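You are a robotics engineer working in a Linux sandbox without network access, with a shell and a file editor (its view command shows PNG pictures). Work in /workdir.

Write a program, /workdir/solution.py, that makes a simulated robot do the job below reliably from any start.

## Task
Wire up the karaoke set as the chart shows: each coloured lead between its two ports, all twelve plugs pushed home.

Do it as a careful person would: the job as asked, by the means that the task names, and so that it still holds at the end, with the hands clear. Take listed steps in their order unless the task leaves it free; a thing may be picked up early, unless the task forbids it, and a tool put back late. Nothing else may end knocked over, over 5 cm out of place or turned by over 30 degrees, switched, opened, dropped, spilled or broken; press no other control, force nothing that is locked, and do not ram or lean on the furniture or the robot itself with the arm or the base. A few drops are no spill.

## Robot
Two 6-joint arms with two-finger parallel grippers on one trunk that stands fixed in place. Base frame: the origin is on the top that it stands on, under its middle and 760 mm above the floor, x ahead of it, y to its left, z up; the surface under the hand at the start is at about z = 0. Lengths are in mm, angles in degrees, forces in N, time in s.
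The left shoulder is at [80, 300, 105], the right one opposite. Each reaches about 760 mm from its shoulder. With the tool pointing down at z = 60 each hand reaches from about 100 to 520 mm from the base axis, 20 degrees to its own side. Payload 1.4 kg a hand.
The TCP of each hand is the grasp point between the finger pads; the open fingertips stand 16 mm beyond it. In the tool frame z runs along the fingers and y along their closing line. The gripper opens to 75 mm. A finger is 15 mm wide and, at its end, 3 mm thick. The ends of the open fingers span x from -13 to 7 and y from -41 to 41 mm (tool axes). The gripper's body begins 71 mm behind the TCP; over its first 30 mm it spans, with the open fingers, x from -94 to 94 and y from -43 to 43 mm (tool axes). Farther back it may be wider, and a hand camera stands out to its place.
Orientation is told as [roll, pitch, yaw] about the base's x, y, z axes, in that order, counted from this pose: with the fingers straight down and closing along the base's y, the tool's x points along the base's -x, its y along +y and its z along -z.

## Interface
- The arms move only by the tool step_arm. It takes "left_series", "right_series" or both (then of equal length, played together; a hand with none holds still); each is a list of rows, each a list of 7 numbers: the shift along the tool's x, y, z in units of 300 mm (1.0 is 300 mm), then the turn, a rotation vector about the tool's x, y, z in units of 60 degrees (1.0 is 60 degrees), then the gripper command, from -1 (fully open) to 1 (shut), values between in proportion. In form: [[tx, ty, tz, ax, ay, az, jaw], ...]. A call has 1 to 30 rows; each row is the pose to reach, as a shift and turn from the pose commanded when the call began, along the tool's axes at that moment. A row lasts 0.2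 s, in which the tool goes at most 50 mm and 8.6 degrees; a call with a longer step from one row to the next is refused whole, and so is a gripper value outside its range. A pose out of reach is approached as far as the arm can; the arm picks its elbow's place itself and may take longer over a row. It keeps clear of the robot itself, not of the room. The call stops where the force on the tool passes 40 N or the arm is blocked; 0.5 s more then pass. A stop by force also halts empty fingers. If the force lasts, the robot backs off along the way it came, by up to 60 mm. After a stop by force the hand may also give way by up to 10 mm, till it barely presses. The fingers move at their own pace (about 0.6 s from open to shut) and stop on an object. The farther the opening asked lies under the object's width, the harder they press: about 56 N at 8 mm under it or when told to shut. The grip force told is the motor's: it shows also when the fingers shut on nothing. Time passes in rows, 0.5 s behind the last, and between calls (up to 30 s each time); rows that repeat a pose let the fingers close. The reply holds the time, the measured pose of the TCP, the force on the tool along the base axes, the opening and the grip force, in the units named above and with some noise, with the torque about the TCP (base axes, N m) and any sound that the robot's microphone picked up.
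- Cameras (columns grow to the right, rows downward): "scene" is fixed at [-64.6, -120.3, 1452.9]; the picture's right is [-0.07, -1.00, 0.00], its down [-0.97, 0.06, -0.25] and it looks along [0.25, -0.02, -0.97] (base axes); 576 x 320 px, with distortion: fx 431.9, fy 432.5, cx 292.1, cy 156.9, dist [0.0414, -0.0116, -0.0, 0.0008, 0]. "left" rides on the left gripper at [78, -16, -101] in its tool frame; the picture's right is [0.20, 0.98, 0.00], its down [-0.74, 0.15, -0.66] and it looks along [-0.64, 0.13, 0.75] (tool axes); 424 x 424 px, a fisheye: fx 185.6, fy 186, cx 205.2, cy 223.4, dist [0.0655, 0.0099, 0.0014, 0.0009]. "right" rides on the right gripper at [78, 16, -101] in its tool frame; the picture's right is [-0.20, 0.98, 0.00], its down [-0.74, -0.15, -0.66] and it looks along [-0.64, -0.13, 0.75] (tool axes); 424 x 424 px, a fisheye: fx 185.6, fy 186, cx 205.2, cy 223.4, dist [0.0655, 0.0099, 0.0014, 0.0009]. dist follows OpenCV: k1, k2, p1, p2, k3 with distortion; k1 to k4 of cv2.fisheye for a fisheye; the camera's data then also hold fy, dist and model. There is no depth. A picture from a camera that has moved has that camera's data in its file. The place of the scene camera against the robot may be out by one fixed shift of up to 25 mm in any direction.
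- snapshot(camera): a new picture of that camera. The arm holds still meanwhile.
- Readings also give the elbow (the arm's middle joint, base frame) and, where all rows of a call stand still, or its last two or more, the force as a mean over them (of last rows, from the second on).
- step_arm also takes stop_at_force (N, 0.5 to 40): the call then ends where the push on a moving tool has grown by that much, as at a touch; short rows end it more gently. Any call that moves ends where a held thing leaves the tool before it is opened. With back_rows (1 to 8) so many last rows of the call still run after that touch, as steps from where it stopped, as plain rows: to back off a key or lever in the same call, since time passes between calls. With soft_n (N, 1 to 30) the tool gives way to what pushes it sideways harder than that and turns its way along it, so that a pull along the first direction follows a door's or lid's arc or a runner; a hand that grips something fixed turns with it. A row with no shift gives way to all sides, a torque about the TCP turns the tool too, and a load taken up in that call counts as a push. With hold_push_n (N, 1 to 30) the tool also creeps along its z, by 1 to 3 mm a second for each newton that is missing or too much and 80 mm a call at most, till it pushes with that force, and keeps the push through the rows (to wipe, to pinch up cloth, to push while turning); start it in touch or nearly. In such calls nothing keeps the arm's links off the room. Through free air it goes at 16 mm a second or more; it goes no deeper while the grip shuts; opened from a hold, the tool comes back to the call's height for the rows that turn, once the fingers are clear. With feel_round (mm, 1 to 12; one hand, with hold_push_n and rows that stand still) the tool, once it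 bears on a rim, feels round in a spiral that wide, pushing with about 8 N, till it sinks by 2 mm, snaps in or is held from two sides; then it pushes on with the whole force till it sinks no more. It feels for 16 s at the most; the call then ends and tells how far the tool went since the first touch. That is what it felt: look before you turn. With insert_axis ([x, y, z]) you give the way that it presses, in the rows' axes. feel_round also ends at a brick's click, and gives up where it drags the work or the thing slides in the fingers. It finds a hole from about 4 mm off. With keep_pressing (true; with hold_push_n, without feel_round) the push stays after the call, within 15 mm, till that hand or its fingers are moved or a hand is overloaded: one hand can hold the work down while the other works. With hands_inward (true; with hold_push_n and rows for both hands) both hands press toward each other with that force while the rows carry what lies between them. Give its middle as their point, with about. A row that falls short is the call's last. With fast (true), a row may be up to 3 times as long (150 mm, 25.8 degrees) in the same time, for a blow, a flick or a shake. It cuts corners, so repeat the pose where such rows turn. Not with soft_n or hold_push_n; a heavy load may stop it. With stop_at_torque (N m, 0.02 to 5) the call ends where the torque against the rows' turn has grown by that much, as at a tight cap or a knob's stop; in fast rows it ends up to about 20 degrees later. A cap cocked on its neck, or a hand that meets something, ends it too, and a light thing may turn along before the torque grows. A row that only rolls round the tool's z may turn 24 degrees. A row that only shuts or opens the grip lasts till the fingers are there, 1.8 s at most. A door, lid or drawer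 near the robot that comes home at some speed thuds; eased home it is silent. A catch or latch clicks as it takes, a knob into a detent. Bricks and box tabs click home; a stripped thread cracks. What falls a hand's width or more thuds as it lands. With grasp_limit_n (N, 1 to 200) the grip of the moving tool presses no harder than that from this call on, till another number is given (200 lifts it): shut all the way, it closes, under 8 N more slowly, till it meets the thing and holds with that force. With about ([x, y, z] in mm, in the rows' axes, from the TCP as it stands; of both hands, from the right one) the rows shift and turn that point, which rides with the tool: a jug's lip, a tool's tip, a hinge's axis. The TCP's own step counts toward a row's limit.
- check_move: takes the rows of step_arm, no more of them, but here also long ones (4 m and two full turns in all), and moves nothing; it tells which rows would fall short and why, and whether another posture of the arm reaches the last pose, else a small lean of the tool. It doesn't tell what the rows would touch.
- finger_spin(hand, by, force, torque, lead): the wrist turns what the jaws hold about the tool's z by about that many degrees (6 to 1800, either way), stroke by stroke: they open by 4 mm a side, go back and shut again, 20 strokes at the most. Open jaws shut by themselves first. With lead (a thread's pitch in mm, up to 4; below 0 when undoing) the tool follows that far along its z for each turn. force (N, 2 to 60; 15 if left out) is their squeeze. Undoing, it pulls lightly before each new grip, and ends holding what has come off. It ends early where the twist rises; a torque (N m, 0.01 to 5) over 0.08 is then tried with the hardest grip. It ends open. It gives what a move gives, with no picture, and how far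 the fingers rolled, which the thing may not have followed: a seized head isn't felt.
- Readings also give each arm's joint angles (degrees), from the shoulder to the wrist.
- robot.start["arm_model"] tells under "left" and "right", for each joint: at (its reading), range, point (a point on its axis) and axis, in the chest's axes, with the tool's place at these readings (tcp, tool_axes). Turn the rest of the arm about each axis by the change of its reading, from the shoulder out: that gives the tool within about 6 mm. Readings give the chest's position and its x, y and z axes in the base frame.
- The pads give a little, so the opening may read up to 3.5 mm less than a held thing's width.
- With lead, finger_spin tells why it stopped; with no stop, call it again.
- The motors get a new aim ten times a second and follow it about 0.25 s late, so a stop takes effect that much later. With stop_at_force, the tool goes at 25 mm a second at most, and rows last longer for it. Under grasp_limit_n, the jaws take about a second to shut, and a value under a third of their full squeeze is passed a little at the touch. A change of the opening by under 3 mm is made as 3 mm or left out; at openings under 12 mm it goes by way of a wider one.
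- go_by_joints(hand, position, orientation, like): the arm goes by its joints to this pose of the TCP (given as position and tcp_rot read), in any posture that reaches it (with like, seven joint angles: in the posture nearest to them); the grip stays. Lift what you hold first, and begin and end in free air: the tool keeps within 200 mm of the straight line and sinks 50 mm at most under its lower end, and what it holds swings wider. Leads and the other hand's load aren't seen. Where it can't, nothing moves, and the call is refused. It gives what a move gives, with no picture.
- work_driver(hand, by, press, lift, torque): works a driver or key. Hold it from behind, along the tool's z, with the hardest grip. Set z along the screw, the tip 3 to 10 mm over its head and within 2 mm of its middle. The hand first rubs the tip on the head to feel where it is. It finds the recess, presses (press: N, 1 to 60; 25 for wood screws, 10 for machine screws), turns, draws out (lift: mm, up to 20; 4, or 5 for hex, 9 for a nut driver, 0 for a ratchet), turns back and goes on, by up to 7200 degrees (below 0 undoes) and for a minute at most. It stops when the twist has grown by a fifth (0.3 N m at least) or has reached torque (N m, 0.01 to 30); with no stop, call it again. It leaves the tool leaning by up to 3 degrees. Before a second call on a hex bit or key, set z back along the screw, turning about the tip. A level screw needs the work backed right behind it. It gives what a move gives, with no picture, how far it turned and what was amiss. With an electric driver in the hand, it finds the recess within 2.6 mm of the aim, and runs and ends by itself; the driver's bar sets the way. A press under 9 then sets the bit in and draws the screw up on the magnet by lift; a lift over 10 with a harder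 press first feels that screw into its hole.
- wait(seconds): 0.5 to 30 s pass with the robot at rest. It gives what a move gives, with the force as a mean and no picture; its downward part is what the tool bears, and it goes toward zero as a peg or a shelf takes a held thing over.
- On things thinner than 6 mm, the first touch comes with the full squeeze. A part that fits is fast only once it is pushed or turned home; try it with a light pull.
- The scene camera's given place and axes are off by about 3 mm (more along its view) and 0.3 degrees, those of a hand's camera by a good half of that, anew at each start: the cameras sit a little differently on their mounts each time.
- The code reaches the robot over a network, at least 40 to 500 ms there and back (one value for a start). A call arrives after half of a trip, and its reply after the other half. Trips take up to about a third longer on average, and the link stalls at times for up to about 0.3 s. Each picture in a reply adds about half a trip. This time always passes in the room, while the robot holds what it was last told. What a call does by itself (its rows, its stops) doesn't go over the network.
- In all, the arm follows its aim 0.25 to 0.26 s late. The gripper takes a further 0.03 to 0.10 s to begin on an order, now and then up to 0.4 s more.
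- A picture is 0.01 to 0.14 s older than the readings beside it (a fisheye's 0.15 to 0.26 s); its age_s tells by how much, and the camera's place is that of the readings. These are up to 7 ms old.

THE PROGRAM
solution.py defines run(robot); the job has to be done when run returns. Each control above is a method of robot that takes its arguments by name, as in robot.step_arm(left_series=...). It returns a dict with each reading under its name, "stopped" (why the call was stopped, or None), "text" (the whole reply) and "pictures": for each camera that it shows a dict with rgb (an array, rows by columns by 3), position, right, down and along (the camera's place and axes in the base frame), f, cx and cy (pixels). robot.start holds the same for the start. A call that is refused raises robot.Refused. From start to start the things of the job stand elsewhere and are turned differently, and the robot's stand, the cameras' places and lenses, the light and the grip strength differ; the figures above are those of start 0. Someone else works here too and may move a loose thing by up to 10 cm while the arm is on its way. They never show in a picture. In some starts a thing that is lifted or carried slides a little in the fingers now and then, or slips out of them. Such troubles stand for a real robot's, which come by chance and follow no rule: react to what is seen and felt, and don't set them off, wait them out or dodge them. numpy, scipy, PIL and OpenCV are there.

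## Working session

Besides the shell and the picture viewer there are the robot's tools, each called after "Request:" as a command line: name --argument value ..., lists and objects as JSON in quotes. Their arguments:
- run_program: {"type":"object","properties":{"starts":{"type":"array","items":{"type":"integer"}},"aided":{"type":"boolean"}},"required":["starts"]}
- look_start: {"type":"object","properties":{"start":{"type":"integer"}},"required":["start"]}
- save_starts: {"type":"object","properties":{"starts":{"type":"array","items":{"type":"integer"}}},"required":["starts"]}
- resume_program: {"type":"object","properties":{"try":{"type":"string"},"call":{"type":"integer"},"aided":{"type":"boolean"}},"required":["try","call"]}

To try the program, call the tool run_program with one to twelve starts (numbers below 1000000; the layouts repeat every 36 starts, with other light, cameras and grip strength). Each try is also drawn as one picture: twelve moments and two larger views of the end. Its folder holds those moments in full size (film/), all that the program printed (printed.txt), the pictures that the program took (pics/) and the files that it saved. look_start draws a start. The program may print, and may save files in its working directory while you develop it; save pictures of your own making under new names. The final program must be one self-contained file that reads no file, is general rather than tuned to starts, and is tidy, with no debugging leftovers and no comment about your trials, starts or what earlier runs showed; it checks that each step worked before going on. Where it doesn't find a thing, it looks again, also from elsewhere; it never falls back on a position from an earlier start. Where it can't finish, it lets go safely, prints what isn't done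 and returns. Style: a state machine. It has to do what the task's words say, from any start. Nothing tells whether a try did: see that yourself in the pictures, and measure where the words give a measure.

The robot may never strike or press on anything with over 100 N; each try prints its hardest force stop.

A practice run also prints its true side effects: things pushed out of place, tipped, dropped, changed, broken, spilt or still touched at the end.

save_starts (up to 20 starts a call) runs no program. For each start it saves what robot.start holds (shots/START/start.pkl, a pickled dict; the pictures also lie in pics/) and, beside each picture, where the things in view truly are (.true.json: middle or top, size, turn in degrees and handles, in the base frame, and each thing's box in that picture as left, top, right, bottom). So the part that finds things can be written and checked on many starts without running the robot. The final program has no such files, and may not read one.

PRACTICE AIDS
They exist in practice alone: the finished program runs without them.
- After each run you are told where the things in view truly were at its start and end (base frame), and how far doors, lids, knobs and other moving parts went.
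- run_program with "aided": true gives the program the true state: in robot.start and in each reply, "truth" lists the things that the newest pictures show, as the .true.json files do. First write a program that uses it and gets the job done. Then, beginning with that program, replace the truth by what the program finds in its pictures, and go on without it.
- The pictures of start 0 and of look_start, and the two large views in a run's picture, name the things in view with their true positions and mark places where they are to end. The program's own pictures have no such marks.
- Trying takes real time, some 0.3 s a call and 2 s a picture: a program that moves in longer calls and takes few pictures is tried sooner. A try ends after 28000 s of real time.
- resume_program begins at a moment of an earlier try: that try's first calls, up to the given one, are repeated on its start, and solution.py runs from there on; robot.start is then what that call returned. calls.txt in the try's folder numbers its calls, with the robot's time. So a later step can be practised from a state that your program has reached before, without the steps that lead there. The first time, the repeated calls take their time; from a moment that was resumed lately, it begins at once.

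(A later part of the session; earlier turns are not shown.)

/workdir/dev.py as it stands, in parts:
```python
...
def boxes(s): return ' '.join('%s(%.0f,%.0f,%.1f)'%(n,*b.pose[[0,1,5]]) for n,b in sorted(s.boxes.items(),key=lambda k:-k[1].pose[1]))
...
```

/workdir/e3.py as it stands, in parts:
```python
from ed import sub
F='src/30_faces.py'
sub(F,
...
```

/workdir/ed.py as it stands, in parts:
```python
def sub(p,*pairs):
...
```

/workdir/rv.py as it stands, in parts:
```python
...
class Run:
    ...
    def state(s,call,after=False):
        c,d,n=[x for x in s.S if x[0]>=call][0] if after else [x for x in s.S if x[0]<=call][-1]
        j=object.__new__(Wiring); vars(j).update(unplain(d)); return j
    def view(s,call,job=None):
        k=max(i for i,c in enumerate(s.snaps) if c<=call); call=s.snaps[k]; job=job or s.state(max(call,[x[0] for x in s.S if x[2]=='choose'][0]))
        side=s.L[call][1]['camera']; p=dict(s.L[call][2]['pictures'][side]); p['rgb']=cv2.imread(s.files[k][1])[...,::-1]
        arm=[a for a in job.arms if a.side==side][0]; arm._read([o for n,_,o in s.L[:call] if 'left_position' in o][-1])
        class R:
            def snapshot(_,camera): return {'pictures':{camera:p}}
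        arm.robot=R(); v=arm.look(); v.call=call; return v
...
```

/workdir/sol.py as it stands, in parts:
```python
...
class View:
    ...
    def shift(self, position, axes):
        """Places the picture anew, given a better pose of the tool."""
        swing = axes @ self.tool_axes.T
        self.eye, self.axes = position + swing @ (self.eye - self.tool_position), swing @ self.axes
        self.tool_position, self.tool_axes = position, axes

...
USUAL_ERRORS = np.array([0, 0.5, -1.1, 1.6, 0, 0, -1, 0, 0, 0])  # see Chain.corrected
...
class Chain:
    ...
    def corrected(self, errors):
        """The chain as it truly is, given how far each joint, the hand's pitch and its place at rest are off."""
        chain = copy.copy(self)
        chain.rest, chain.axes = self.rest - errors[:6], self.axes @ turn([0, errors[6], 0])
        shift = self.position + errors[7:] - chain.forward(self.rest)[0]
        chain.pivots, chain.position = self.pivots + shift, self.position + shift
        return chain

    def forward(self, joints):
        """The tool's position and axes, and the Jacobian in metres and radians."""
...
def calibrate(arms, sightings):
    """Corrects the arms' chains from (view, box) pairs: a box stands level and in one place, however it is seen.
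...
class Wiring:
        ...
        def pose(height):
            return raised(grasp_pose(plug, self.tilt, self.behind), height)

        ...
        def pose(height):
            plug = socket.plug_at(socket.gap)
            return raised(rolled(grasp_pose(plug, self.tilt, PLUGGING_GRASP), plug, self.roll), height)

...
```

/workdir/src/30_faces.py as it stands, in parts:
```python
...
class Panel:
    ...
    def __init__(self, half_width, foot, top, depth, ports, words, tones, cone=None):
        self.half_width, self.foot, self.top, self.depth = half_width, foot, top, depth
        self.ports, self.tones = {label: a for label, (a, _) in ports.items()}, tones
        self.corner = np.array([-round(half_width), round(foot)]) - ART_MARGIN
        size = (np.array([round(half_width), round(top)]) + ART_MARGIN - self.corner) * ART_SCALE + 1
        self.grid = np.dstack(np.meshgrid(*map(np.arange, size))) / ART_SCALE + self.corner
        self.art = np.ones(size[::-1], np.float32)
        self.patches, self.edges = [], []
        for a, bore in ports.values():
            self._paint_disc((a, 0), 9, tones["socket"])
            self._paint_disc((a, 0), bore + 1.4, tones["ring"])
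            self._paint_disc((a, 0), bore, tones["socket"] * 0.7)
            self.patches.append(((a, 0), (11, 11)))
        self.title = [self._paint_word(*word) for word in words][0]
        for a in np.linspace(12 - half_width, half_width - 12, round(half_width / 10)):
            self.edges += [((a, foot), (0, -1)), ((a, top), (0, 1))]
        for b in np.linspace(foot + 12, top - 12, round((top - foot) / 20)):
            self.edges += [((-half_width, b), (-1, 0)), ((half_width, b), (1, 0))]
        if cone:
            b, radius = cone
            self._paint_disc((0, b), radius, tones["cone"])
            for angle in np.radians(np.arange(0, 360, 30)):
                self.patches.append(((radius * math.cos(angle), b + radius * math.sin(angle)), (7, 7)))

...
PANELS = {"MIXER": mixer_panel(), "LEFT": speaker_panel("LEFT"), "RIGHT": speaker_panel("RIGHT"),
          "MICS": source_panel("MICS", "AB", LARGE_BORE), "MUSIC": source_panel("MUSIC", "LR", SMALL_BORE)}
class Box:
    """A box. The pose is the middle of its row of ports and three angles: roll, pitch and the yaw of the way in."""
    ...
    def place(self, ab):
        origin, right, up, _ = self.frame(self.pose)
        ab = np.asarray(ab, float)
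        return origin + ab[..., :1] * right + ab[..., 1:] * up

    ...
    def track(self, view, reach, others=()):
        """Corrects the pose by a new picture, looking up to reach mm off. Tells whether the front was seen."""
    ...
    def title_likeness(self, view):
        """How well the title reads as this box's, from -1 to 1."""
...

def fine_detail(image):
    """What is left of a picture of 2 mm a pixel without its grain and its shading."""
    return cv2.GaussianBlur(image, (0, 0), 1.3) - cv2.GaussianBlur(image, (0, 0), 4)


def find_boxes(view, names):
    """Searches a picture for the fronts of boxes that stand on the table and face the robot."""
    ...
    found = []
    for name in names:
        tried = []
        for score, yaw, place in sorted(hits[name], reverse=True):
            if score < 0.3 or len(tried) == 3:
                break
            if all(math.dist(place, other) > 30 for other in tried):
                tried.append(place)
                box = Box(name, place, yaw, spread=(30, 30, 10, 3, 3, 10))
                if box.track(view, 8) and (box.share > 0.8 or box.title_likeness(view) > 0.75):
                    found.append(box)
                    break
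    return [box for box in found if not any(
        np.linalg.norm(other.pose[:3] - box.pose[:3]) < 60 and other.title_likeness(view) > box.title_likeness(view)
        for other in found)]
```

```bash
cd /workdir && cat dev.py rv.py tt.sh build.sh t23.py t24.py t21.py ed.py; ls; ls runs
```

```text
# ---- dev harness
import pickle, time, functools, traceback
np.set_printoptions(precision=1,suppress=True,linewidth=200)
LOG=[]; CALLS=[0]; TR=open('trace.txt','w')
def tr(*a): print('%4d'%CALLS[0],*a,file=TR,flush=True)
class Rec:
    def __init__(s,robot): s.r=robot; s.start=dict(robot.start); s.Refused=robot.Refused; s.keep('start',{},robot.start)
    def keep(s,n,k,o): LOG.append((n,k,{a:({c:{x:y for x,y in p.items() if x!='rgb'} for c,p in b.items()} if a=='pictures' else b) for a,b in o.items()}))
    def __getattr__(s,n):
        def f(**k):
            try: o=getattr(s.r,n)(**k)
            except s.Refused as e: tr('REFUSED',n,e); raise
            CALLS[0]+=1; s.keep(n,k,o)
            if o.get('stopped') or o.get('heard') or 'out of reach' in o['text']: tr('   !',o.get('stopped'),o.get('heard'),[l[:160] for l in o['text'].split('\n') if 'reach' in l])
            return o
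        return f
def wrap(cls,name,before=None,after=None):
    f=getattr(cls,name)
    @functools.wraps(f)
    def g(s,*a,**k):
        if before: before(s,*a,**k)
        try: o=f(s,*a,**k)
        except Trouble as e:
            if before: tr('   TROUBLE',e)
            raise
        if after: after(s,o,*a,**k)
        return o
    setattr(cls,name,g)
def snap_state(s):
    d={k:v for k,v in vars(s).items() if k!='robot'}; rs=[a.robot for a in s.arms]
    for a in s.arms: a.robot=None
    STATES.append((CALLS[0],pickle.loads(pickle.dumps(plain(d)))))
    for a,r in zip(s.arms,rs): a.robot=r
def plain(o,memo=None):
    memo={} if memo is None else memo
    if isinstance(o,(Arm,Chain,Box,Plug,Socket,Block)):
        if id(o) not in memo:
            memo[id(o)]=d={'__cls':type(o).__name__}; d.update({k:plain(v,memo) for k,v in vars(o).items() if k!='panel'})
        return memo[id(o)]
    if isinstance(o,dict): return {k:plain(v,memo) for k,v in o.items()}
    if isinstance(o,list): return [plain(v,memo) for v in o]
    return o
def unplain(o,memo=None):
    memo={} if memo is None else memo
    if isinstance(o,dict) and '__cls' in o:
        if id(o) not in memo:
            memo[id(o)]=x=object.__new__(globals()[o['__cls']]); vars(x).update({k:unplain(v,memo) for k,v in o.items() if k!='__cls'})
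            if isinstance(x,Box): x.panel=PANELS[x.name]
        return memo[id(o)]
    if isinstance(o,dict): return {k:unplain(v,memo) for k,v in o.items()}
    if isinstance(o,list): return [unplain(v,memo) for v in o]
    return o
STATES=[]
def boxes(s): return ' '.join('%s(%.0f,%.0f,%.1f)'%(n,*b.pose[[0,1,5]]) for n,b in sorted(s.boxes.items(),key=lambda k:-k[1].pose[1]))
def loose(s): return ' '.join('%s(%.0f,%.0f,%.0f)'%(p.colour[:2],*p.pose[[0,1,4]]) for p in sorted(s.loose,key=lambda p:-p.pose[1]))
def entering(name):
    def f(s):
        snap_state(s); STATES[-1]+=(name,)
        if name!='choose': tr(name.upper(),s.socket,s.arm and s.arm.side,*(('tilt',s.tilt,s.roll,s.behind,s.plug.pose,'spot',s.spot and s.spot.pose[:2]) if name=='pick' else ()))
    return f
for name in 'survey choose search make_room locate verify pick lay_down carry enter regrip push back_off recover finish'.split():
    wrap(Wiring,name,entering(name),(lambda s,o:tr(boxes(s),'\n    ',loose(s))) if name in('survey','finish','make_room','search') else None)
def force(s): return np.array([o for n,_,o in LOG if 'left_position' in o][-1][s.arm.side+'_wrist_force'])
def on_sight(s,_):
    w=s.socket.way; e=s.socket.port-s.tip(); tr('     gap %.1f side %.1f up %.1f'%(e@w,e@np.cross(UP,w),e[2]),getattr(s,'_F',''),'box',s.socket.box.pose[[0,1,2,5]],'' if s._tb else 'NOBOX','held',s.held.pose[1:],'' if OKS['h'] else 'NOHELD','f',force(s).round()); s._F=''
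OKS={}
wrap(Wiring,'sight',None,on_sight)
wrap(Wiring,'track_box',None,lambda s,o,*a,**k:(setattr(s,'_tb',o),s.held and STATES[-1][2] in('push','back_off','recover') and tr('       seen %.1f miss %.1f'%(s.depth(),np.linalg.norm(s.miss())),s.socket.box.pose[[0,1,5]],o)))
wrap(HeldPlug,'track',None,lambda s,o,*a:OKS.update(h=o))
def on_press(a,o,poses,f,p,wiggle=False):
    s=JOB[0]
    if s.held: w=s.socket.way; e=s.socket.port-s.tip(); tr('     %s%.1f > %.1f side %.1f up %.1f'%('P' if wiggle else 'T',np.linalg.norm(f),e@w,e@np.cross(UP,w),e[2]),'f',force(s).round())
    else: tr('     press %.1f'%np.linalg.norm(f),a.position,a.position-poses[0][0],'box',s.socket.box.pose[[0,1,5]],'f',force(s).round())
wrap(Arm,'press',None,on_press); JOB=[None]
wrap(Wiring,'take_hold',None,lambda s,o,p:tr('     hold',s.held.pose,s.arm.opening,'f',force(s).round()))
wrap(Plug,'colour_end',None,lambda s,o,v,st,way,steps:OKS.update(e=(s.middle+o[0]*way,o[1])))
wrap(Socket,'measure',lambda s,v:OKS.update(e=(s.port-99*s.way,0)),lambda s,o,v:tr('     measure',s.label,o,s.gap and round(s.gap,1),'seen %.1f sharp %.2f'%((s.port-OKS['e'][0])@s.way,OKS['e'][1]),s.home,s.box.pose[[0,1,5]]))
wrap(Wiring,'note_box',lambda s,b,*a,**k:setattr(s,'_bp',b.pose),lambda s,o,b,v,least_shift=0:(not o or np.linalg.norm(b.pose-s._bp)>5) and tr('     note',b.name,o,s._bp[[0,1,2,5]],b.pose))
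def run(robot):
    r=Rec(robot); t=time.time()
    try:
        if RESUME:
            job=object.__new__(Wiring); call,d,name=[x for x in pickle.load(open(RESUME[0],'rb')) if x[0]==RESUME[1]][0]
            vars(job).update(unplain(d)); job.robot=r; CALLS[0]=call
            for a in job.arms: a.robot=r; a._read(robot.start) if a.side+'_position' in robot.start else None
            job.survey=getattr(job,name)
        else: job=Wiring(r)
        JOB[0]=job; job.run()
    except Exception: tr(traceback.format_exc()); raise
    finally:
        tr('real time %.0f'%(time.time()-t)); pickle.dump(LOG,open('log.pkl','wb')); pickle.dump(STATES,open('states.pkl','wb'))
RESUME=None
import pickle,json,glob,os,numpy as np,cv2
from sol import *
from mont import mont
np.set_printoptions(precision=1,suppress=True,linewidth=200)
def unplain(o,memo=None):
    memo={} if memo is None else memo
    if isinstance(o,dict) and '__cls' in o:
        if id(o) not in memo:
            memo[id(o)]=x=object.__new__(globals()[o['__cls']]); vars(x).update({k:unplain(v,memo) for k,v in o.items() if k!='__cls'})
            if isinstance(x,Box): x.panel=PANELS[x.name]
        return memo[id(o)]
    if isinstance(o,dict): return {k:unplain(v,memo) for k,v in o.items()}
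    if isinstance(o,list): return [unplain(v,memo) for v in o]
    return o
class Run:
    def __init__(s,name):
        s.d=glob.glob(f'runs/{name}*')[0]; s.L=pickle.load(open(s.d+'/log.pkl','rb')); s.S=pickle.load(open(s.d+'/states.pkl','rb'))
        s.snaps=[i for i,x in enumerate(s.L) if x[0]=='snapshot']
        s.files=sorted((int(os.path.basename(f).split('_')[0]),f) for f in glob.glob(s.d+'/pics/*.png') if not os.path.basename(f).startswith('000'))
        assert len(s.files)==len(s.snaps),(len(s.files),len(s.snaps))
    def state(s,call,after=False):
        c,d,n=[x for x in s.S if x[0]>=call][0] if after else [x for x in s.S if x[0]<=call][-1]
        j=object.__new__(Wiring); vars(j).update(unplain(d)); return j
    def view(s,call,job=None):
        k=max(i for i,c in enumerate(s.snaps) if c<=call); call=s.snaps[k]; job=job or s.state(max(call,[x[0] for x in s.S if x[2]=='choose'][0]))
        side=s.L[call][1]['camera']; p=dict(s.L[call][2]['pictures'][side]); p['rgb']=cv2.imread(s.files[k][1])[...,::-1]
        arm=[a for a in job.arms if a.side==side][0]; arm._read([o for n,_,o in s.L[:call] if 'left_position' in o][-1])
        class R:
            def snapshot(_,camera): return {'pictures':{camera:p}}
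        arm.robot=R(); v=arm.look(); v.call=call; return v
def canvas(v,S=3): return cv2.resize(np.uint8(255*np.clip(v.rgb[...,::-1]/230,0,1)**.8),None,fx=S,fy=S,interpolation=cv2.INTER_CUBIC)
def poly(im,uv,S,col=(0,0,255),closed=False): cv2.polylines(im,[np.int32(((np.asarray(uv)+.5)*S-.5)*16)],closed,col,1,cv2.LINE_AA,4)
def dots(im,uv,S,col=(0,0,255)):
    for p in np.asarray(uv): cv2.circle(im,tuple(np.int32(((p+.5)*S-.5)*16)),20,col,-1,cv2.LINE_AA,4)
def crop(im,v,pt,S,h):
    c=np.int32(v.project(pt)*S); im=cv2.copyMakeBorder(im,h,h,h,h,0); c=np.clip(c,0,im.shape[0]-2*h-1); o=im[c[1]:c[1]+2*h,c[0]:c[0]+2*h][::-1,::-1].copy()
    cv2.putText(o,str(v.call),(4,16),0,.55,(0,255,255),1); return o
class Fake:
    class Refused(Exception): pass
    n=0
    def check_move(s,**k): s.n+=1; return {'text':'ok'}
#!/bin/bash
d=${1:-$(ls -d runs/* | tail -1)}; sed -e 's/ (the readings.*//' -e 's/the \([a-z]*\) plug for/\1/' -e 's/  */ /g' -e 's/\[ /[/g' -e 's/ \]/]/g' $d/trace.txt | cut -c1-200
#!/bin/bash
# build.sh [extra files...] : sol.py = the modules; solution.py = sol.py + extras
cd /workdir; cat src/*.py > sol.py; cat sol.py "$@" > solution.py
from rv import *
import sys
R=Run(sys.argv[1]); ims=[]
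j=R.state(34)
for a in j.arms: a.chain=a.as_read.corrected(USUAL_ERRORS)
for c in [c for c in R.snaps if c<=34]:
    v=R.view(c,j); bs=find_boxes(v,list(PANELS))
    print(c,v.arm.side,[(b.name,b.pose[[0,1,5]].round().tolist(),round(b.score,1),round(b.title_likeness(v),2)) for b in bs])
    for b in bs:
        if b.name=='MIXER':
            im=canvas(v,2); P=b.panel
            poly(im,v.project(b.place([(-P.half_width,P.foot),(P.half_width,P.foot),(P.half_width,P.top),(-P.half_width,P.top)])),2,closed=True)
            ims.append(crop(im,v,b.pose[:3],2,210))
cv2.imwrite('v/a.png',mont(ims,3))
from rv import *
import sys,time
for name in sys.argv[1:]:
    R=Run(name); print(name)
    for (c,d,n),(e,_,_) in zip(R.S,R.S[1:]):
        if n not in('verify','carry','make_room') or c>1400: continue
        calls=[k for k in R.snaps if c<k<=e]
        if not calls: continue
        j=R.state(c) ; j=object.__new__(Wiring); vars(j).update(unplain(d)); j2=R.state(e,after=True)
        b=j2.boxes[j.socket.box.name]; k=calls[0]; v=R.view(k,j); out=[]
        sp={'MIXER':40,'MICS':60,'MUSIC':60}.get(b.name)
        for sh in ((0,-sp,sp) if sp else (0,)):
            t=Box(b.name,b.place([sh,0]),b.yaw); ok=t.track(v,8,j.others(j.socket.box))
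            out.append('%.2f/%.2f'%(t.share,t.title_likeness(v)) if ok else '-')
        print('%s:%s%s %s'%(k,n[0],b.name[:3],' '.join(out)),end=' | ')
    print()
from rv import *
import sys
R=Run(sys.argv[1]); ims=[]
for c in map(int,sys.argv[2:]):
    j=R.state(c,after=False); 
    if j.held is None: j=R.state(c,after=True)
    v=R.view(c,j); h=j.held; S=4; im=canvas(v,S)
    w=copy.copy(v); w.shift(np.zeros(3),HAND_FRAME)
    a,o,t=h._outline(w,h.pose); dots(im,w.project(h.middle+a[:,None]*h.axis+o),S)
    ims.append(crop(im,w,h.middle,S,210)); g=copy.copy(h); print(v.call,h.pose,g.track(v,6),g.pose,j.arm.opening)
cv2.imwrite('v/a.png',mont(ims,3))
def sub(p,*pairs):
    s=open(p).read()
    for a,b in pairs:
        if isinstance(a,tuple):
            assert s.count(a[0])==1,(p,a[0],s.count(a[0]))
            i=s.index(a[0]); k=s.index(a[1],i+1); s=s[:i]+b+s[k:]
        else:
            assert s.count(a)==1,(p,a,s.count(a)); s=s.replace(a,b)
    open(p,'w').write(s)
ba18.pkl
boxes.pkl
build.sh
cam.py
chk.py
col.py
data.py
dev.py
devlog.py
dv.py
e1.py
e2.py
e3.py
ed.py
fitfont.py
h3.py
kin.py
m18.py
mk.sh
mm.py
mont.py
obs_005_start18.pkl
obs_005_start25.pkl
obs_005_start9.pkl
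old
open_left.npy
open_right.npy
ortho.py
ov.py
pics
pitch.pkl
q.py
runs
rv.py
sharp.py
shots
sol.py
solution.py
src
st.py
st032.pkl
start0
t1.py
t10.py
t11.py
t12.py
t13.py
t14.py
t15.py
t16.py
t17.py
t18.py
t19.py
t2.py
t20.py
t21.py
t22.py
t23.py
t24.py
t3.py
t4.py
t5.py
t6.py
t7.py
t8.py
t9.py
tex.pkl
tex.py
tm.py
tt.sh
up.py
v
vis0.py
x1.py
xarm.py
xd2.py
xdo.py
xh.py
xlib.py
002_start1
004_start0
005_start18
005_start25
005_start9
006_start18
007_start18
008_start18
009_start18
010_start18
011_start18
012_start18
013_start18
014_start18
015_start18
016_start18
017_start18
018_start18
019_start18
020_start18
021_start18
022_start18
023_start18
024_start18
025_start18
026_start18
027_start18
028_start18
029_start1
029_start3
029_start7
030_start1
030_start10
030_start16
030_start22
030_start26
030_start27
030_start29
030_start3
030_start30
030_start7
031_start18
032_start0
033_start0
034_start0
035_start0
035_start18
036_start10
036_start18
037_start18
037_start29
038_start18
038_start29
```

```bash
cd /workdir && cat > e4.py <<'EOF'
from ed import sub
sub('src/30_faces.py',
("""        self.ports, self.tones = {label: a for label, (a, _) in ports.items()}, tones
""","""        self.ports, self.tones = {label: a for label, (a, _) in ports.items()}, tones
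        self.pitch = np.diff(list(self.ports.values()))[:1]  # the step from port to port, if there are several
"""),
("""def fine_detail(image):""",
'''def fit_box(guess, view, others=()):
    """The box as a picture shows it near a guess, or None. A row of like ports also fits one port off, so that is tried too."""
    def merit(box):
        return box.share + box.title_likeness(view)

    fits = []
    for aside in (0, *guess.panel.pitch, *-guess.panel.pitch):
        box = copy.copy(guess)
        box.pose = np.append(guess.place([aside, 0]), guess.pose[3:])
        if box.track(view, 8, others):
            fits.append(box)
            if merit(box) > 1.4:
                break
    return max(fits, key=merit, default=None)


def fine_detail(image):'''),
("""                box = Box(name, place, yaw, spread=(30, 30, 10, 3, 3, 10))
                if box.track(view, 8) and (box.share > 0.8 or box.title_likeness(view) > 0.75):
""","""                box = fit_box(Box(name, place, yaw, spread=(30, 30, 10, 3, 3, 10)), view)
                if box and (box.share > 0.8 or box.title_likeness(view) > 0.75):
"""))
EOF
python e4.py && ./build.sh dev.py && cat > t23.py <<'EOF'
from rv import *
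import sys,time
for name in sys.argv[1:]:
    R=Run(name); print(name)
    c1=[x[0] for x in R.S if x[2]=='choose'][0]
    j=R.state(c1); fin=R.state(10**6)
    print('  survey',{n:b.pose[[0,1,5]].round().tolist() for n,b in j.boxes.items()})
    for a in j.arms: a.chain=a.as_read.corrected(USUAL_ERRORS)
    for c in [c for c in R.snaps if c<=c1]:
        t=time.time(); v=R.view(c,j); bs=find_boxes(v,list(PANELS))
        print('  ',c,v.arm.side[0],' '.join('%s(%.0f,%.0f,%.0f %.2f/%.2f)'%(b.name,*b.pose[[0,1,5]],b.share,b.title_likeness(v)) for b in bs),'%.0fs'%(time.time()-t))
EOF
(python t23.py 038_start29 038_start18 > o1.txt &  python t23.py 036_start10 035_start0 > o2.txt; wait); cat o1.txt o2.txt
```

```text
038_start29
  survey {'MICS': [419.0, 79.0, 1.0], 'LEFT': [438.0, 234.0, -1.0], 'RIGHT': [455.0, -521.0, -17.0], 'MIXER': [350.0, -107.0, -1.0], 'MUSIC': [522.0, -276.0, -12.0]}
   6 l MICS(410,71,2 0.80/0.93) 3s
   8 l MICS(416,75,3 0.80/0.92) 3s
   10 l LEFT(416,247,-6 0.53/0.93) 3s
   12 l  3s
   14 l LEFT(436,261,1 0.67/0.89) MICS(415,102,1 0.86/0.94) 3s
   17 r  3s
   19 r MIXER(335,-148,-1 0.95/0.93) RIGHT(440,-524,-12 0.67/0.91) 3s
   21 r MIXER(351,-178,-1 0.96/0.94) 3s
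   23 r MIXER(347,-171,-1 0.95/0.85) 3s
   25 r MIXER(359,-181,-1 0.94/0.89) MICS(430,42,-0 0.86/0.95) 3s
   28 r MUSIC(521,-250,-12 0.00/0.84) 3s
   30 r MUSIC(516,-256,-11 0.00/0.90) 3s
   32 r RIGHT(447,-494,-19 0.35/0.86) 3s
   34 r  2s
038_start18
  survey {'LEFT': [440.0, 185.0, -0.0], 'MICS': [425.0, 31.0, -1.0], 'MIXER': [361.0, -199.0, 0.0], 'RIGHT': [465.0, -579.0, -11.0], 'MUSIC': [458.0, -423.0, -0.0]}
   6 l LEFT(442,187,-1 0.88/0.92) MICS(421,36,-0 0.50/0.90) 2s
   8 l LEFT(439,183,-1 0.87/0.92) MICS(418,31,-1 0.67/0.90) 2s
   10 l LEFT(444,181,-1 0.86/0.00) RIGHT(445,181,-1 0.86/0.00) MICS(425,26,-1 0.86/0.94) 2s
   12 l MICS(423,26,-1 0.86/0.95) 3s
   14 l MIXER(358,-203,-1 0.95/0.88) LEFT(444,179,-1 0.83/0.92) MICS(424,25,-2 0.86/0.92) 3s
   17 r MIXER(362,-201,1 0.96/0.91) RIGHT(469,-580,-11 0.80/0.89) MUSIC(464,-426,0 0.88/0.91) 3s
   19 r MIXER(359,-199,1 0.96/0.91) RIGHT(468,-576,-10 0.86/0.91) 3s
   21 r MIXER(362,-197,1 0.96/0.93) LEFT(438,190,3 0.67/0.89) MICS(423,34,-1 0.86/0.93) 3s
   23 r MIXER(362,-197,1 0.95/0.00) LEFT(436,189,3 0.75/0.89) MICS(423,34,-0 0.86/0.93) 3s
   25 r MIXER(363,-195,1 0.93/0.86) LEFT(438,190,0 0.76/0.92) MICS(425,35,-0 0.86/0.94) 3s
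   28 r MIXER(359,-206,1 0.93/0.81) RIGHT(467,-584,-10 0.88/0.88) MUSIC(461,-428,1 0.88/0.91) 3s
   30 r MIXER(355,-203,1 0.93/0.83) 3s
   32 r LEFT(464,-585,-10 0.86/0.00) RIGHT(465,-585,-10 0.86/0.00) 2s
   34 r MUSIC(452,-426,-1 0.88/0.93) 2s
036_start10
  survey {'LEFT': [439.0, 233.0, -0.0], 'MICS': [417.0, 79.0, -3.0], 'MIXER': [349.0, -149.0, 1.0], 'RIGHT': [446.0, -523.0, -3.0], 'MUSIC': [486.0, -300.0, -1.0]}
   6 l LEFT(439,235,-1 0.88/0.88) MICS(413,81,-4 0.80/0.94) 3s
   8 l MICS(411,75,-5 0.83/0.94) 2s
   10 l LEFT(442,232,-2 0.71/0.95) 3s
   12 l MICS(418,76,-5 0.75/0.94) 2s
   14 l MIXER(348,-146,0 0.96/0.93) LEFT(447,233,-2 0.83/0.89) MICS(419,79,-6 0.86/0.95) 2s
   17 r MIXER(350,-147,1 0.95/0.94) RIGHT(442,-522,-2 0.90/0.85) MUSIC(488,-301,-2 0.75/0.87) 2s
   19 r MIXER(350,-150,0 0.95/0.93) RIGHT(438,-524,-5 0.83/0.91) 2s
   21 r MIXER(348,-150,1 0.96/0.94) LEFT(443,232,0 0.00/0.93) MICS(419,77,-4 0.80/0.95) 2s
   23 r MIXER(347,-153,0 0.95/0.00) MICS(421,75,-4 0.80/0.94) 3s
   25 r MIXER(347,-151,1 0.94/0.91) LEFT(441,230,-2 0.65/0.90) MICS(417,75,-5 0.86/0.96) 2s
   28 r MUSIC(489,-298,-3 0.86/0.92) 4s
   30 r MUSIC(486,-302,-3 0.88/0.91) 3s
   32 r RIGHT(449,-520,-4 0.76/0.90) MUSIC(499,-292,-1 0.00/0.92) 2s
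   34 r MUSIC(497,-296,-2 0.00/0.88) 3s
035_start0
  survey {'LEFT': [440.0, 235.0, -0.0], 'MICS': [440.0, 75.0, -0.0], 'MIXER': [350.0, -145.0, 1.0], 'RIGHT': [456.0, -530.0, -6.0], 'MUSIC': [426.0, -366.0, 2.0]}
   6 l LEFT(441,239,-1 0.88/0.91) MICS(439,78,-3 0.80/0.92) 4s
   8 l MICS(435,71,-4 0.80/0.93) 3s
   10 l LEFT(445,232,-2 0.71/0.91) MICS(443,74,-1 0.86/0.91) 3s
   12 l  3s
   14 l MIXER(349,-146,-1 0.96/0.92) LEFT(451,231,-2 0.83/0.87) MICS(443,70,-2 0.86/0.94) 2s
   17 r MIXER(359,-151,-1 0.95/0.92) RIGHT(451,-540,-9 0.90/0.85) MUSIC(424,-373,1 0.88/0.93) 2s
   19 r MIXER(355,-151,-1 0.95/0.91) RIGHT(450,-538,-8 0.91/0.93) 2s
   21 r MIXER(357,-141,-1 0.96/0.94) MICS(452,75,-2 0.80/0.94) MUSIC(428,-366,0 0.50/0.92) 3s
   23 r MIXER(354,-145,-1 0.95/0.00) MICS(448,72,-2 0.80/0.95) 3s
   25 r MIXER(353,-137,-1 0.95/0.90) LEFT(451,241,-2 0.69/0.89) MICS(448,81,-2 0.86/0.95) 3s
   28 r RIGHT(450,-542,-8 0.88/0.83) MUSIC(422,-377,0 0.88/0.96) 4s
   30 r  3s
   32 r RIGHT(448,-541,-8 0.88/0.85) MUSIC(422,-376,0 0.83/0.94) 3s
   34 r MUSIC(423,-374,1 0.83/0.94) 2s
```

```bash
cd /workdir && python - <<'EOF'
from ed import sub
sub('src/30_faces.py',
("""                if box and (box.share > 0.8 or box.title_likeness(view) > 0.75):
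""","""                if box and (box.title_likeness(view) > 0.75 or (name == "MIXER" and box.share > 0.8)):
"""))
EOF
./build.sh dev.py && cat > t25.py <<'EOF'
from rv import *
import sys,time
for name in sys.argv[1:]:
    R=Run(name); print(name)
    c1=[x[0] for x in R.S if x[2]=='choose']
    c1=c1[0]
    j=R.state(c1)
    print('  old',{n:b.pose[[0,1,5]].round().tolist() for n,b in j.boxes.items()})
    for a in j.arms: a.chain=a.as_read.corrected(USUAL_ERRORS)
    S=[]
    for c in [c for c in R.snaps if c<=c1]:
        v=R.view(c,j); S+=[(v,b) for b in find_boxes(v,list(PANELS))]
    bs=calibrate(j.arms,S)
    print('  new',{n:b.pose[[0,1,5]].round().tolist() for n,b in bs.items()})
    for a in j.arms: print('  err',a.side,a.as_read.rest-a.chain.rest)
    for v,b in S:
        v2=copy.copy(v); v2.shift(*v.arm.chain.forward(v.joints)[:2]); t=fit_box(bs[b.name],v2)
        print('   ',v.call,b.name,t and (t.pose-bs[b.name].pose),end=';')
    print()
EOF
python t25.py 038_start29; cat shots/29/pics/*scene*.true.json | head -c 1500
```

```text
038_start29
  old {'MICS': [419.0, 79.0, 1.0], 'LEFT': [438.0, 234.0, -1.0], 'RIGHT': [455.0, -521.0, -17.0], 'MIXER': [350.0, -107.0, -1.0], 'MUSIC': [522.0, -276.0, -12.0]}
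  new {'MICS': [419.0, 80.0, 1.0], 'LEFT': [438.0, 235.0, -1.0], 'MIXER': [348.0, -146.0, -1.0], 'RIGHT': [455.0, -522.0, -16.0], 'MUSIC': [523.0, -277.0, -12.0]}
  err left [ 0.1  0.7 -1.3 -3.1  1.2 -1.9]
  err right [-0.   0.7 -1.8 -3.7 -1.  -0. ]
    6 MICS [-0.2  1.   0.4  0.5 -0.1  0.3];    8 MICS [ 0.  -0.6  0.2  0.3  0.   0.3];    10 LEFT [ 1.4  1.5 -0.6  0.4 -0.4  0.5];    14 LEFT [ 0.9  2.  -0.2  0.5 -0.2  1.4];    14 MICS [-3.1 -1.   2.  -0.6 -0.5 -1. ];    19 MIXER [-1.4  0.   0.2  0.1  0.2 -0. ];    19 RIGHT [-0.8  1.  -0.4 -0.2 -1.6  0.1];    21 MIXER [ 0.9 -0.2 -0.2 -0.   0.  -0. ];    23 MIXER [-0.2 -0.4  0.9 -0.   0.4 -0. ];    25 MIXER [ 0.1  0.7  0.5  0.4 -0.3  0.1];    25 MICS [-1.  -0.1  1.4 -0.  -0.  -0.4];    28 MUSIC [ 3.3  1.1 -1.9  0.6  0.1  0.7];    30 MUSIC [ 1.7  1.8 -0.9  0.5  0.6  0.9];    32 RIGHT [ 3.5 -1.  -1.1 -0.3 -0.3  3.1];
{"time_s": 0.0, "things": [{"name": "blue lead", "centre": [142.0, 117.0, 3.0], "corners": [[126.0, -96.0, 2.0], [195.0, -108.0, 7.0], [228.0, 331.0, 7.0], [153.0, 327.0, 2.0]], "top_z": 7.0, "box": [145, 189, 287, 226]}, {"name": "blue plug", "centre": [228.0, -111.0, 8.0], "size": [15.0, 15.0, 72.0], "yaw": -94.0, "tilt": 90, "foot_top_z": [0.0, 15.0], "box": [285, 178, 290, 200]}, {"name": "blue plug", "centre": [262.0, 328.0, 8.0], "size": [15.0, 15.0, 72.0], "yaw": -94.0, "tilt": 90, "foot_top_z": [0.0, 15.0], "box": [147, 168, 154, 190]}, {"name": "yellow lead", "centre": [185.0, 108.0, 3.0], "corners": [[186.0, 277.0, 2.0], [187.0, -64.0, 2.0], [237.0, -70.0, 7.0], [241.0, 285.0, 7.0]], "top_z": 7.0, "box": [162, 186, 276, 208]}, {"name": "yellow plug", "centre": [271.0, -70.0, 8.0], "size": [15.0, 15.0, 72.0], "yaw": -91.0, "tilt": 90, "foot_top_z": [0.0, 15.0], "box": [273, 165, 278, 187]}, {"name": "yellow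 plug", "centre": [275.0, 285.0, 8.0], "size": [15.0, 15.0, 72.0], "yaw": -91.0, "tilt": 90, "foot_top_z": [0.0, 15.0], "box": [161, 163, 167, 186]}, {"name": "green lead", "centre": [244.0, 128.0, 3.0], "corners": [[221.0, 2.0, 3.0], [255.0, -12.0, 7.0], [311.0, 252.0, 7.0], [275.0, 252.0, 3.0]], "top_z": 8.0, "box": [174, 164, 258, 193]}, {"name": "green plug", "centre": [288.0, -19.0, 8.0], "size": [15.0, 15.0, 72.0], "yaw": -102.0, "tilt": 90, "foot_top_z": [0.0, 15.0], "box": [256, 160, 263, 181]}, {"name": "green plug", "centre": [344.0, 245.0, 8.0], "size": 
```

```bash
cd /workdir && ./tt.sh runs/038_start29 | grep -nE "note|MAKE_ROOM" | head -60
```

```text
4: 34 MAKE_ROOM green MICS B left
17: 54 MAKE_ROOM green MICS B left
18: 58 note MICS False [420. 79.3 28.1 1.9] [420. 79.3 28.1 0.2 2.9 1.9]
19: 61 note MICS False [420. 79.3 28.1 1.9] [420. 79.3 28.1 0.2 2.9 1.9]
20: 64 note MICS True [420. 79.3 28.1 1.9] [426. 91.6 32.6 3.4 -1.6 1.2]
23: 66 MAKE_ROOM purple MUSIC L right
36: 86 MAKE_ROOM purple MUSIC L right
37: 90 note MUSIC True [524.2 -277.4 26.3 -11.5] [531.5 -287.7 29.5 0.9 1.2 -1.9]
50: 106 MAKE_ROOM purple MUSIC L right
51: 110 note MUSIC True [531.6 -290.5 26.6 0.6] [545.2 -301.4 29.1 0.7 0. 5.6]
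64: 126 MAKE_ROOM purple MUSIC L right
65: 130 note MUSIC True [548.1 -303.5 26. 3.6] [551.9 -306.9 28.7 0.5 0. 9.1]
72: 146 note MIXER True [349.8 -107. 30. -0.8] [348.4 -103.4 30.4 -0.1 4.1 -0.6]
91: 172 note MIXER True [347.8 -100.9 29.3 -0.6] [350.1 -106.2 30.5 -0.1 0.4 -1.1]
111: 276 note MIXER True [350.1 -106.2 30.5 -1.1] [346.4 -104.3 29.5 -1. 3.7 -3.1]
200: 400 note MIXER True [346.9 -104.5 29.1 0.7] [342.7 -102.9 31.3 0.1 0. 2.8]
238: 442 note MICS True [426. 91.6 32.6 1.2] [428.5 103.6 31.1 0.4 -0.5 -10.]
258: 635 note MIXER True [350.8 -107.2 29.7 -1.3] [349.6 -104.2 28.2 0. 5.4 0.7]
344: 794 MAKE_ROOM yellow MICS A left
357: 814 MAKE_ROOM yellow MICS A left
358: 818 note MICS False [431.4 100.6 28.1 -11.1] [431.4 100.6 28.1 -0.5 1.3 -11.1]
359: 821 note MICS True [431.4 100.6 28.1 -11.1] [444.8 88.5 28. -0.1 0.5 -2.]
386:1050 note MIXER True [346.8 -104.7 29.2 0.7] [350.8 -104.5 28.2 0.3 3.9 1.]
407:1079 note MIXER True [349.2 -103.1 29.6 1.6] [350.9 -107.1 30.3 -0.3 -1.4 -0.1]
428:1135 note MIXER True [349.7 -104.4 29.6 0.7] [351.1 -107.2 30. -0.4 -1.5 -0.2]
456:1250 note MUSIC True [556.6 -311.7 26. 11.1] [567.3 -311.6 28.1 0.7 0.3 9.3]
486:1368 note MUSIC True [580.7 -314.5 27.2 7.5] [580.2 -313.9 29.2 -0. -0.2 10.6]
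496:1384 note MUSIC True [584.9 -314. 25.6 10.1] [578.2 -314.9 29.6 0.1 -0.4 10.6]
509:1475 note RIGHT True [454.8 -520.9 30. -16.7] [459.1 -520.3 26.9 -0. -0.1 -12.8]
526:1499 note RIGHT True [461.1 -522.5 25.5 -11.8] [458.4 -519.1 28.5 -0.1 -0.1 -12.8]
572:1731 note MICS True [441.7 88.9 28. -6.7] [448.2 91.6 28.6 -0.4 -0. -4.2]
584:1826 note MICS True [448.2 91.6 28.6 -4.2] [440.5 90.4 29.7 -1.4 1.8 -5.4]
607:1856 note MICS True [447.4 91.4 28.1 -4.2] [449.5 93.7 28.6 -0.3 -0.3 -4.2]
659:2092 note LEFT True [439.5 240. 30.2 -7.1] [439.7 243.1 29.6 -0.3 -0.5 -4.2]
671:2185 note MIXER True [351.1 -107.2 30. -0.2] [349.5 -103.6 28.6 -0.4 4.2 1.]
697:2380 note MIXER True [350.7 -105.1 28.9 1.9] [351.6 -105.1 30.7 0.3 3.4 -0.3]
718:2408 note MIXER True [350.9 -102.8 28.4 -0.6] [352.5 -107.3 29.4 -0.6 0.2 -0.7]
753:2691 note MIXER True [352.5 -107.3 29.4 -0.7] [348.3 -106.1 30.6 0.2 2.3 2.5]
768:2713 note MIXER True [349.7 -103.3 29.4 0.7] [349.7 -106.7 29.4 -0.3 0.3 0.5]
```

```bash
cd /workdir && ./tt.sh runs/038_start18 | head -150
```

```text
 0 SURVEY None None
 34 LEFT(440,185,-0.2) MICS(425,31,-0.5) MIXER(361,-199,0.3) MUSIC(458,-423,-0.4) RIGHT(465,-579,-11.1) 
 bl(257,266,2) ye(232,228,5) gr(242,183,-7) gr(235,-88,-9) ye(266,-129,-0) bl(274,-175,1) or(238,-229,-3) re(283,-274,2) pu(269,-320,4) pu(277,-593,3) re(284,-629,-0) or(222,-668,-3)
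 34 LOCATE red MIXER MUSIC R right
 48 PICK red MIXER MUSIC R right tilt 33 0 0 [282.9 -274.4 4.9 -2.5 -0.8] spot [325. -346.4]
 55 hold [8.8 0. -8.7 11. 0.] 10.2 f [-0. 0. 4.]
 56 LAY_DOWN red MIXER MUSIC R right
 62 LOCATE yellow MIXER MIC 1 right
 66 PICK yellow MIXER MIC 1 right tilt 46 0 8.0 [264.3 -127.5 7.5 -0.1 0.1] spot None
 73 hold [15.4 0. -8.4 -2.5 0.] 13.3 f [-0. 1. 2.]
 75 CARRY yellow MIXER MIC 1 right
 81 gap 16.7 side -2.6 up -22.8 box [360. -197.6 30.8 0.4] held [0.4 -8.6 -2.5 -0.] f [-2. 1. 1.]
 81 ENTER yellow MIXER MIC 1 right
 83 gap 6.8 side 0.7 up -0.4 box [360. -196.2 30.1 0.3] held [0.5 -8.8 -2.3 -0.] f [1. -0. 0.]
 85 gap 3.6 side 1.3 up 1.2 box [360.3 -196. 30.2 0.4] held [0.1 -8.7 -2.2 -0.] f [-0. -1. -2.]
 87 gap 2.6 side -0.4 up -0.7 box [360.2 -195.9 30.1 0.4] held [0.4 -8.6 -2.1 -0.] f [0. 0. 1.]
 89 gap -1.7 side 0.5 up -0.3 box [360.3 -195.6 30. 0.4] held [-0. -8.5 -2. 0.] f [0. -0. 0.]
 90 P2.0 > -3.5 side 1.3 up -0.6 f [-0. -1. -1.]
 91 gap -2.8 side 0.3 up -0.7 box [360.8 -196.2 30.3 0.2] held [0.4 -8.1 -2. -0.] f [-0. -1. -1.]
 92 P3.5 > -5.9 side 0.7 up -0.5 f [-1. 1. -1.]
 92 PUSH yellow MIXER MIC 1 right
 93 T6.0 > -14.0 side 1.4 up -3.2 f [0. 4. -3.]
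 94 seen 13.3 miss 3.0 [361.4 -197.5 0.1] True
 95 T6.0 > -19.5 side 0.4 up -2.5 f [-1. 4. -3.]
 96 seen 20.0 miss 2.4 [361.1 -198. 0.3] True
 97 T6.0 > -23.4 side 0.3 up -1.4 f [-4. 2. -2.]
 98 seen 23.1 miss 1.6 [361.4 -198.2 0.2] True
 99 T6.0 > -26.2 side -0.0 up -1.6 f [-3. 4. -1.]
 100 seen 26.1 miss 1.6 [361.5 -198.2 0.2] True
 101 T6.0 > -29.2 side 0.2 up -1.1 f [-6. 3. -0.]
 102 seen 29.0 miss 1.3 [361.7 -198.3 0.2] True
 103 ! None snap []
 103 T6.0 > -31.0 side -0.0 up -1.3 f [-6. 3. 0.]
 106 VERIFY yellow MIXER MIC 1 right
 110 measure MIC 1 True 0.0 seen -1.4 sharp 0.12 True [359.9 -199.9 0.5]
 110 LOCATE purple MIXER MUSIC L right
 141 PICK purple MIXER MUSIC L right tilt 10 0 0 [268.6 -320.4 5.4 -1.1 3.8] spot [295. -380.4]
 148 hold [9.5 0. -9.7 33.7 0.] 10.5 f [1. -1. 5.]
 149 LAY_DOWN purple MIXER MUSIC L right
 155 LOCATE orange MIXER OUT R right
 211 PICK orange MIXER OUT R right tilt 20 0 0 [237.6 -227.9 7.3 -0.7 -1.9] spot [295. -407.9]
 218 hold [8.1 0. -7.1 23.8 0.] 13.9 f [-2. -2. 5.]
 219 LAY_DOWN orange MIXER OUT R right
 225 LOCATE red MIXER MUSIC R right
 229 PICK red MIXER MUSIC R right tilt 46 0 8.0 [323.8 -345. 4.8 -2.9 -14.8] spot None
 236 hold [15.8 0. -9.3 -2.2 0.] 10.2 f [-3. 1. 2.]
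 238 CARRY red MIXER MUSIC R right
 244 gap 15.8 side 3.1 up -18.6 box [359.9 -199.1 30.7 0.6] held [0.8 -9.8 -2.3 -0.] f [-0. 1. 1.]
 244 ENTER red MIXER MUSIC R right
 246 gap 7.7 side 0.4 up 1.3 box [360.5 -198.9 30.3 0.6] held [0.5 -9.8 -2.2 -0.] f [0. 0. 1.]
 248 gap 3.9 side 0.7 up -0.2 box [360.9 -199.6 30.1 0.5] held [0.3 -9.9 -2.2 -0.] f [1. -0. -1.]
 250 gap -0.9 side -0.2 up -0.1 box [361. -199.7 29.7 0.5] held [0.5 -10.1 -1.8 -0.] f [-1. 1. 1.]
 251 P2.0 > -2.3 side -0.2 up -0.6 f [-2. -0. 1.]
 252 gap -1.8 side -0.3 up -0.1 box [361.6 -199.7 30.3 0.5] held [0.5 -9.9 -1.8 -0.] f [-2. -0. 1.]
 253 P3.5 > -3.1 side 0.1 up -0.1 f [-2. -1. -1.]
 253 PUSH red MIXER MUSIC R right
 254 T6.0 > -8.2 side 0.4 up -1.1 f [-4. 3. -1.]
 255 seen 7.4 miss 0.6 [362.5 -200.2 0.3] True
 256 ! None snap []
 256 T6.0 > -10.9 side -0.1 up -0.2 f [-3. 2. -1.]
 259 VERIFY red MIXER MUSIC R right
 263 measure MUSIC R True 0.0 seen 0.6 sharp 0.15 True [359.8 -200.3 0.4]
 263 LOCATE purple MIXER MUSIC L right
 267 PICK purple MIXER MUSIC L right tilt 46 0 8.0 [303.3 -368.9 5. -1.9 -37.9] spot None
 274 hold [15.7 0. -9.4 -2.5 0.] 10.8 f [-4. 0. 4.]
 276 CARRY purple MIXER MUSIC L right
 282 gap 15.5 side -0.9 up -22.1 box [360.1 -198.8 30.6 0.6] held [0.3 -10.3 -2.5 -0.] f [-0. -0. 1.]
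 282 ENTER purple MIXER MUSIC L right
 284 gap 7.6 side 0.1 up -0.7 box [360.5 -199. 29.9 0.5] held [0.3 -9.7 -0.7 -0.] f [-1. 1. 0.]
 286 gap 2.9 side 0.7 up -1.6 box [360.3 -198.1 30.1 0.7] held [0.3 -9.2 1.1 -0.] f [1. 0. -0.]
 288 gap 3.9 side -0.8 up 0.8 box [360.8 -198.7 30. 0.6] held [0.6 -9.2 1.1 -0.] f [1. 1. -0.]
 290 gap -0.8 side 0.8 up 1.5 box [360.7 -198.7 29.7 0.6] held [0.3 -9.1 1.1 -0.] f [-0. 0. 1.]
 291 P2.0 > -3.8 side -0.3 up -2.9 f [-3. -1. -1.]
 292 gap -3.5 side -0.2 up -2.9 box [361. -198.6 29.8 0.6] held [0.2 -9.3 1.7 -0.] f [-3. -1. -1.]
 293 P3.5 > -5.6 side 0.5 up -3.1 f [-2. -1. -0.]
 293 PUSH purple MIXER MUSIC L right
 294 T6.0 > -10.7 side 1.1 up -3.5 f [-3. 2. -2.]
 295 seen 9.5 miss 2.5 [362.3 -200. 0.3] True
 296 T6.0 > -10.8 side -0.2 up -1.1 f [-4. 2. -0.]
 297 seen 10.6 miss 1.4 [362.5 -200. 0.3] True
 298 T7.5 > -13.3 side 0.0 up -1.7 f [-2. 2. -2.]
 299 seen 12.9 miss 1.4 [362.9 -199.9 0.3] True
 300 ! None snap []
 300 T7.5 > -14.7 side -0.0 up -1.1 f [-4. 2. -2.]
 303 VERIFY purple MIXER MUSIC L right
 307 measure MUSIC L True 0.0 seen -1.8 sharp 0.23 True [360.2 -200.3 0.4]
 307 measure MUSIC R True 0.0 seen 0.8 sharp 0.13 True [360.2 -200.3 0.4]
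 307 LOCATE orange MIXER OUT R right
 311 PICK orange MIXER OUT R right tilt 46 0 8.0 [294.5 -395.4 6.8 -1.6 -41.9] spot None
 318 hold [15.8 0. -7.4 -2.3 0.] 13.6 f [-2. 2. 3.]
 320 CARRY orange MIXER OUT R right
 326 gap 12.0 side 0.5 up -20.9 box [357.6 -200.1 31. 0.2] held [0.3 -8.6 -2.4 -0.] f [1. -0. 1.]
 326 ENTER orange MIXER OUT R right
 328 gap 8.1 side 0.6 up 1.0 box [358.8 -199.8 31. 0.5] held [0.8 -8.2 -2.4 -0.] f [1. -1. -0.]
 330 gap 4.6 side -1.5 up 1.4 box [359.2 -201. 30.5 0.3] held [0.2 -8.5 -2.5 -0.] f [-0. 1. -0.]
 332 gap 2.4 side -0.9 up -0.8 box [359.3 -200.9 30.6 0.3] held [0.3 -8.2 -2.2 -0.] f [1. 1. -0.]
 334 gap -1.1 side 0.1 up 0.2 box [359.6 -200.7 30.6 0.3] held [0.2 -8.1 -2. -0.] f [-0. 1. -0.]
 335 P2.0 > -2.4 side -0.9 up -0.4 f [-0. 0. -3.]
 336 gap -2.3 side -0.6 up 0.1 box [359.6 -200.3 30.8 0.4] held [0.3 -8.2 -2.1 -0.] f [-0. 0. -3.]
 337 P3.5 > -4.4 side -0.2 up -0.2 f [-1. 1. -1.]
 337 PUSH orange MIXER OUT R right
 338 T6.0 > -12.0 side -0.2 up -4.8 f [-1. 2. -3.]
 339 seen 11.2 miss 4.5 [360.6 -200.8 0.2] True
 340 T6.0 > -17.8 side -0.6 up -3.2 f [1. 1. -5.]
 341 seen 18.1 miss 3.3 [360.6 -200.8 0.1] True
 342 T6.0 > -23.3 side -0.5 up -2.0 f [-1. 1. -4.]
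 343 seen 23.3 miss 2.5 [360.8 -200.9 0.] True
 344 ! None snap []
 344 T6.0 > -28.8 side -0.8 up -2.3 f [-2. 1. -3.]
 347 VERIFY orange MIXER OUT R right
 351 measure OUT R True 0.0 seen 1.9 sharp 0.10 True [359.9 -199.9 0.6]
 351 measure MUSIC R True 0.0 seen 0.3 sharp 0.15 True [359.9 -199.9 0.6]
 351 LOCATE green MIXER MIC 2 right
 361 PICK green MIXER MIC 2 right tilt 20 0 0 [273.2 -88.9 7.6 -0.1 2.9] spot [295. -52.9]
 368 hold [8.6 0. -6.6 24. 0.] 13.6 f [2. 1. 2.]
 369 LAY_DOWN green MIXER MIC 2 right
 375 LOCATE blue MIXER OUT L right
 379 PICK blue MIXER OUT L right tilt 46 0 8.0 [273.3 -175.3 7.3 -0.1 1.2] spot None
 386 hold [15.4 0. -9.5 -2.4 0.] 13.9 f [-1. 0. 4.]
 388 CARRY blue MIXER OUT L right
 394 gap 14.8 side 0.4 up -22.1 box [358.6 -195.8 30.6 0.7] held [0.4 -8.6 -2.6 -0.] f [1. -0. 1.]
 394 ENTER blue MIXER OUT L right
 396 gap 6.1 side -0.1 up -1.7 box [358.2 -195.1 30.1 0.7] held [0.3 -8.5 -2.1 -0.] f [-1. -1. -0.]
 398 gap 2.3 side -0.3 up -1.4 box [358.5 -195.9 29.8 0.6] held [0.2 -8.4 -1.3 -0.] f [0. 1. 1.]
 400 gap -1.5 side 0.2 up -0.8 box [358.8 -195.8 29.9 0.5] held [0.2 -8. 0.1 -0.] f [1. 1. -1.]
 401 P2.0 > -5.3 side 0.9 up -2.0 f [-1. 0. -0.]
 402 gap -5.1 side 0.3 up -2.2 box [358.9 -196.4 29.9 0.5] held [0.3 -8.1 0.4 -0.] f [-1. 0. -0.]
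 403 P3.5 > -11.3 side 0.4 up -2.2 f [-0. 0. -1.]
 403 PUSH blue MIXER OUT L right
 404 T6.0 > -19.5 side 1.6 up -2.7 f [-0. 3. -4.]
 405 seen 20.1 miss 1.9 [358.8 -197.3 0.7] True
 406 T6.0 > -24.4 side 1.3 up -0.8 f [-2. 5. -2.]
 407 seen 24.7 miss 1.6 [358.7 -197.5 0.8] True
 408 T6.0 > -29.3 side 1.0 up -0.7 f [-2. 3. -3.]
 409 seen 29.0 miss 0.9 [359. -198. 0.8] True
 410 ! None snap []
 410 T6.0 > -31.9 side 0.9 up -0.4 f [-4. 3. -2.]
 413 VERIFY blue MIXER OUT L right
 417 measure OUT L True 0.0 seen -0.6 sharp 0.22 True [359.1 -200.5 0.7]
 417 measure MIC 1 True 0.0 seen 1.2 sharp 0.09 True [359.1 -200.5 0.7]
 417 LOCATE green MIXER MIC 2 right
 421 PICK green MIXER MIC 2 right tilt 46 0 8.0 [292.3 -55.9 7.4 0.2 6.1] spot None
 428 hold [16.8 0. -7.2 -2.3 0.] 13.9 f [-1. -0. 2.]
 430 CARRY green MIXER MIC 2 right
 433 note MIXER True [359.1 -200.5 30. 0.7] [357.2 -195.7 30.2 0.4 0.5 1.3]
 436 gap 15.8 side -2.7 up -20.1 box [358.5 -199.3 30.8 1.] held [0.4 -8. -2.3 -0.] f [-2. 0. -0.]
 436 ENTER green MIXER MIC 2 right
 438 gap 7.4 side 1.2 up 3.0 box [358.2 -198.4 30.3 0.9] held [0.2 -8.1 -2.8 -0.] f [-0. -1. -1.]
 440 gap 2.2 side 0.7 up -0.2 box [358.1 -198.2 30.3 1.] held [0.6 -8.2 -3. -0.] f [1. 2. -0.]
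 442 gap -2.9 side -0.8 up -0.7 box [358. -198.5 30. 1.] held [0.2 -8.2 -3.1 -0.] f [0. 1. -1.]
```

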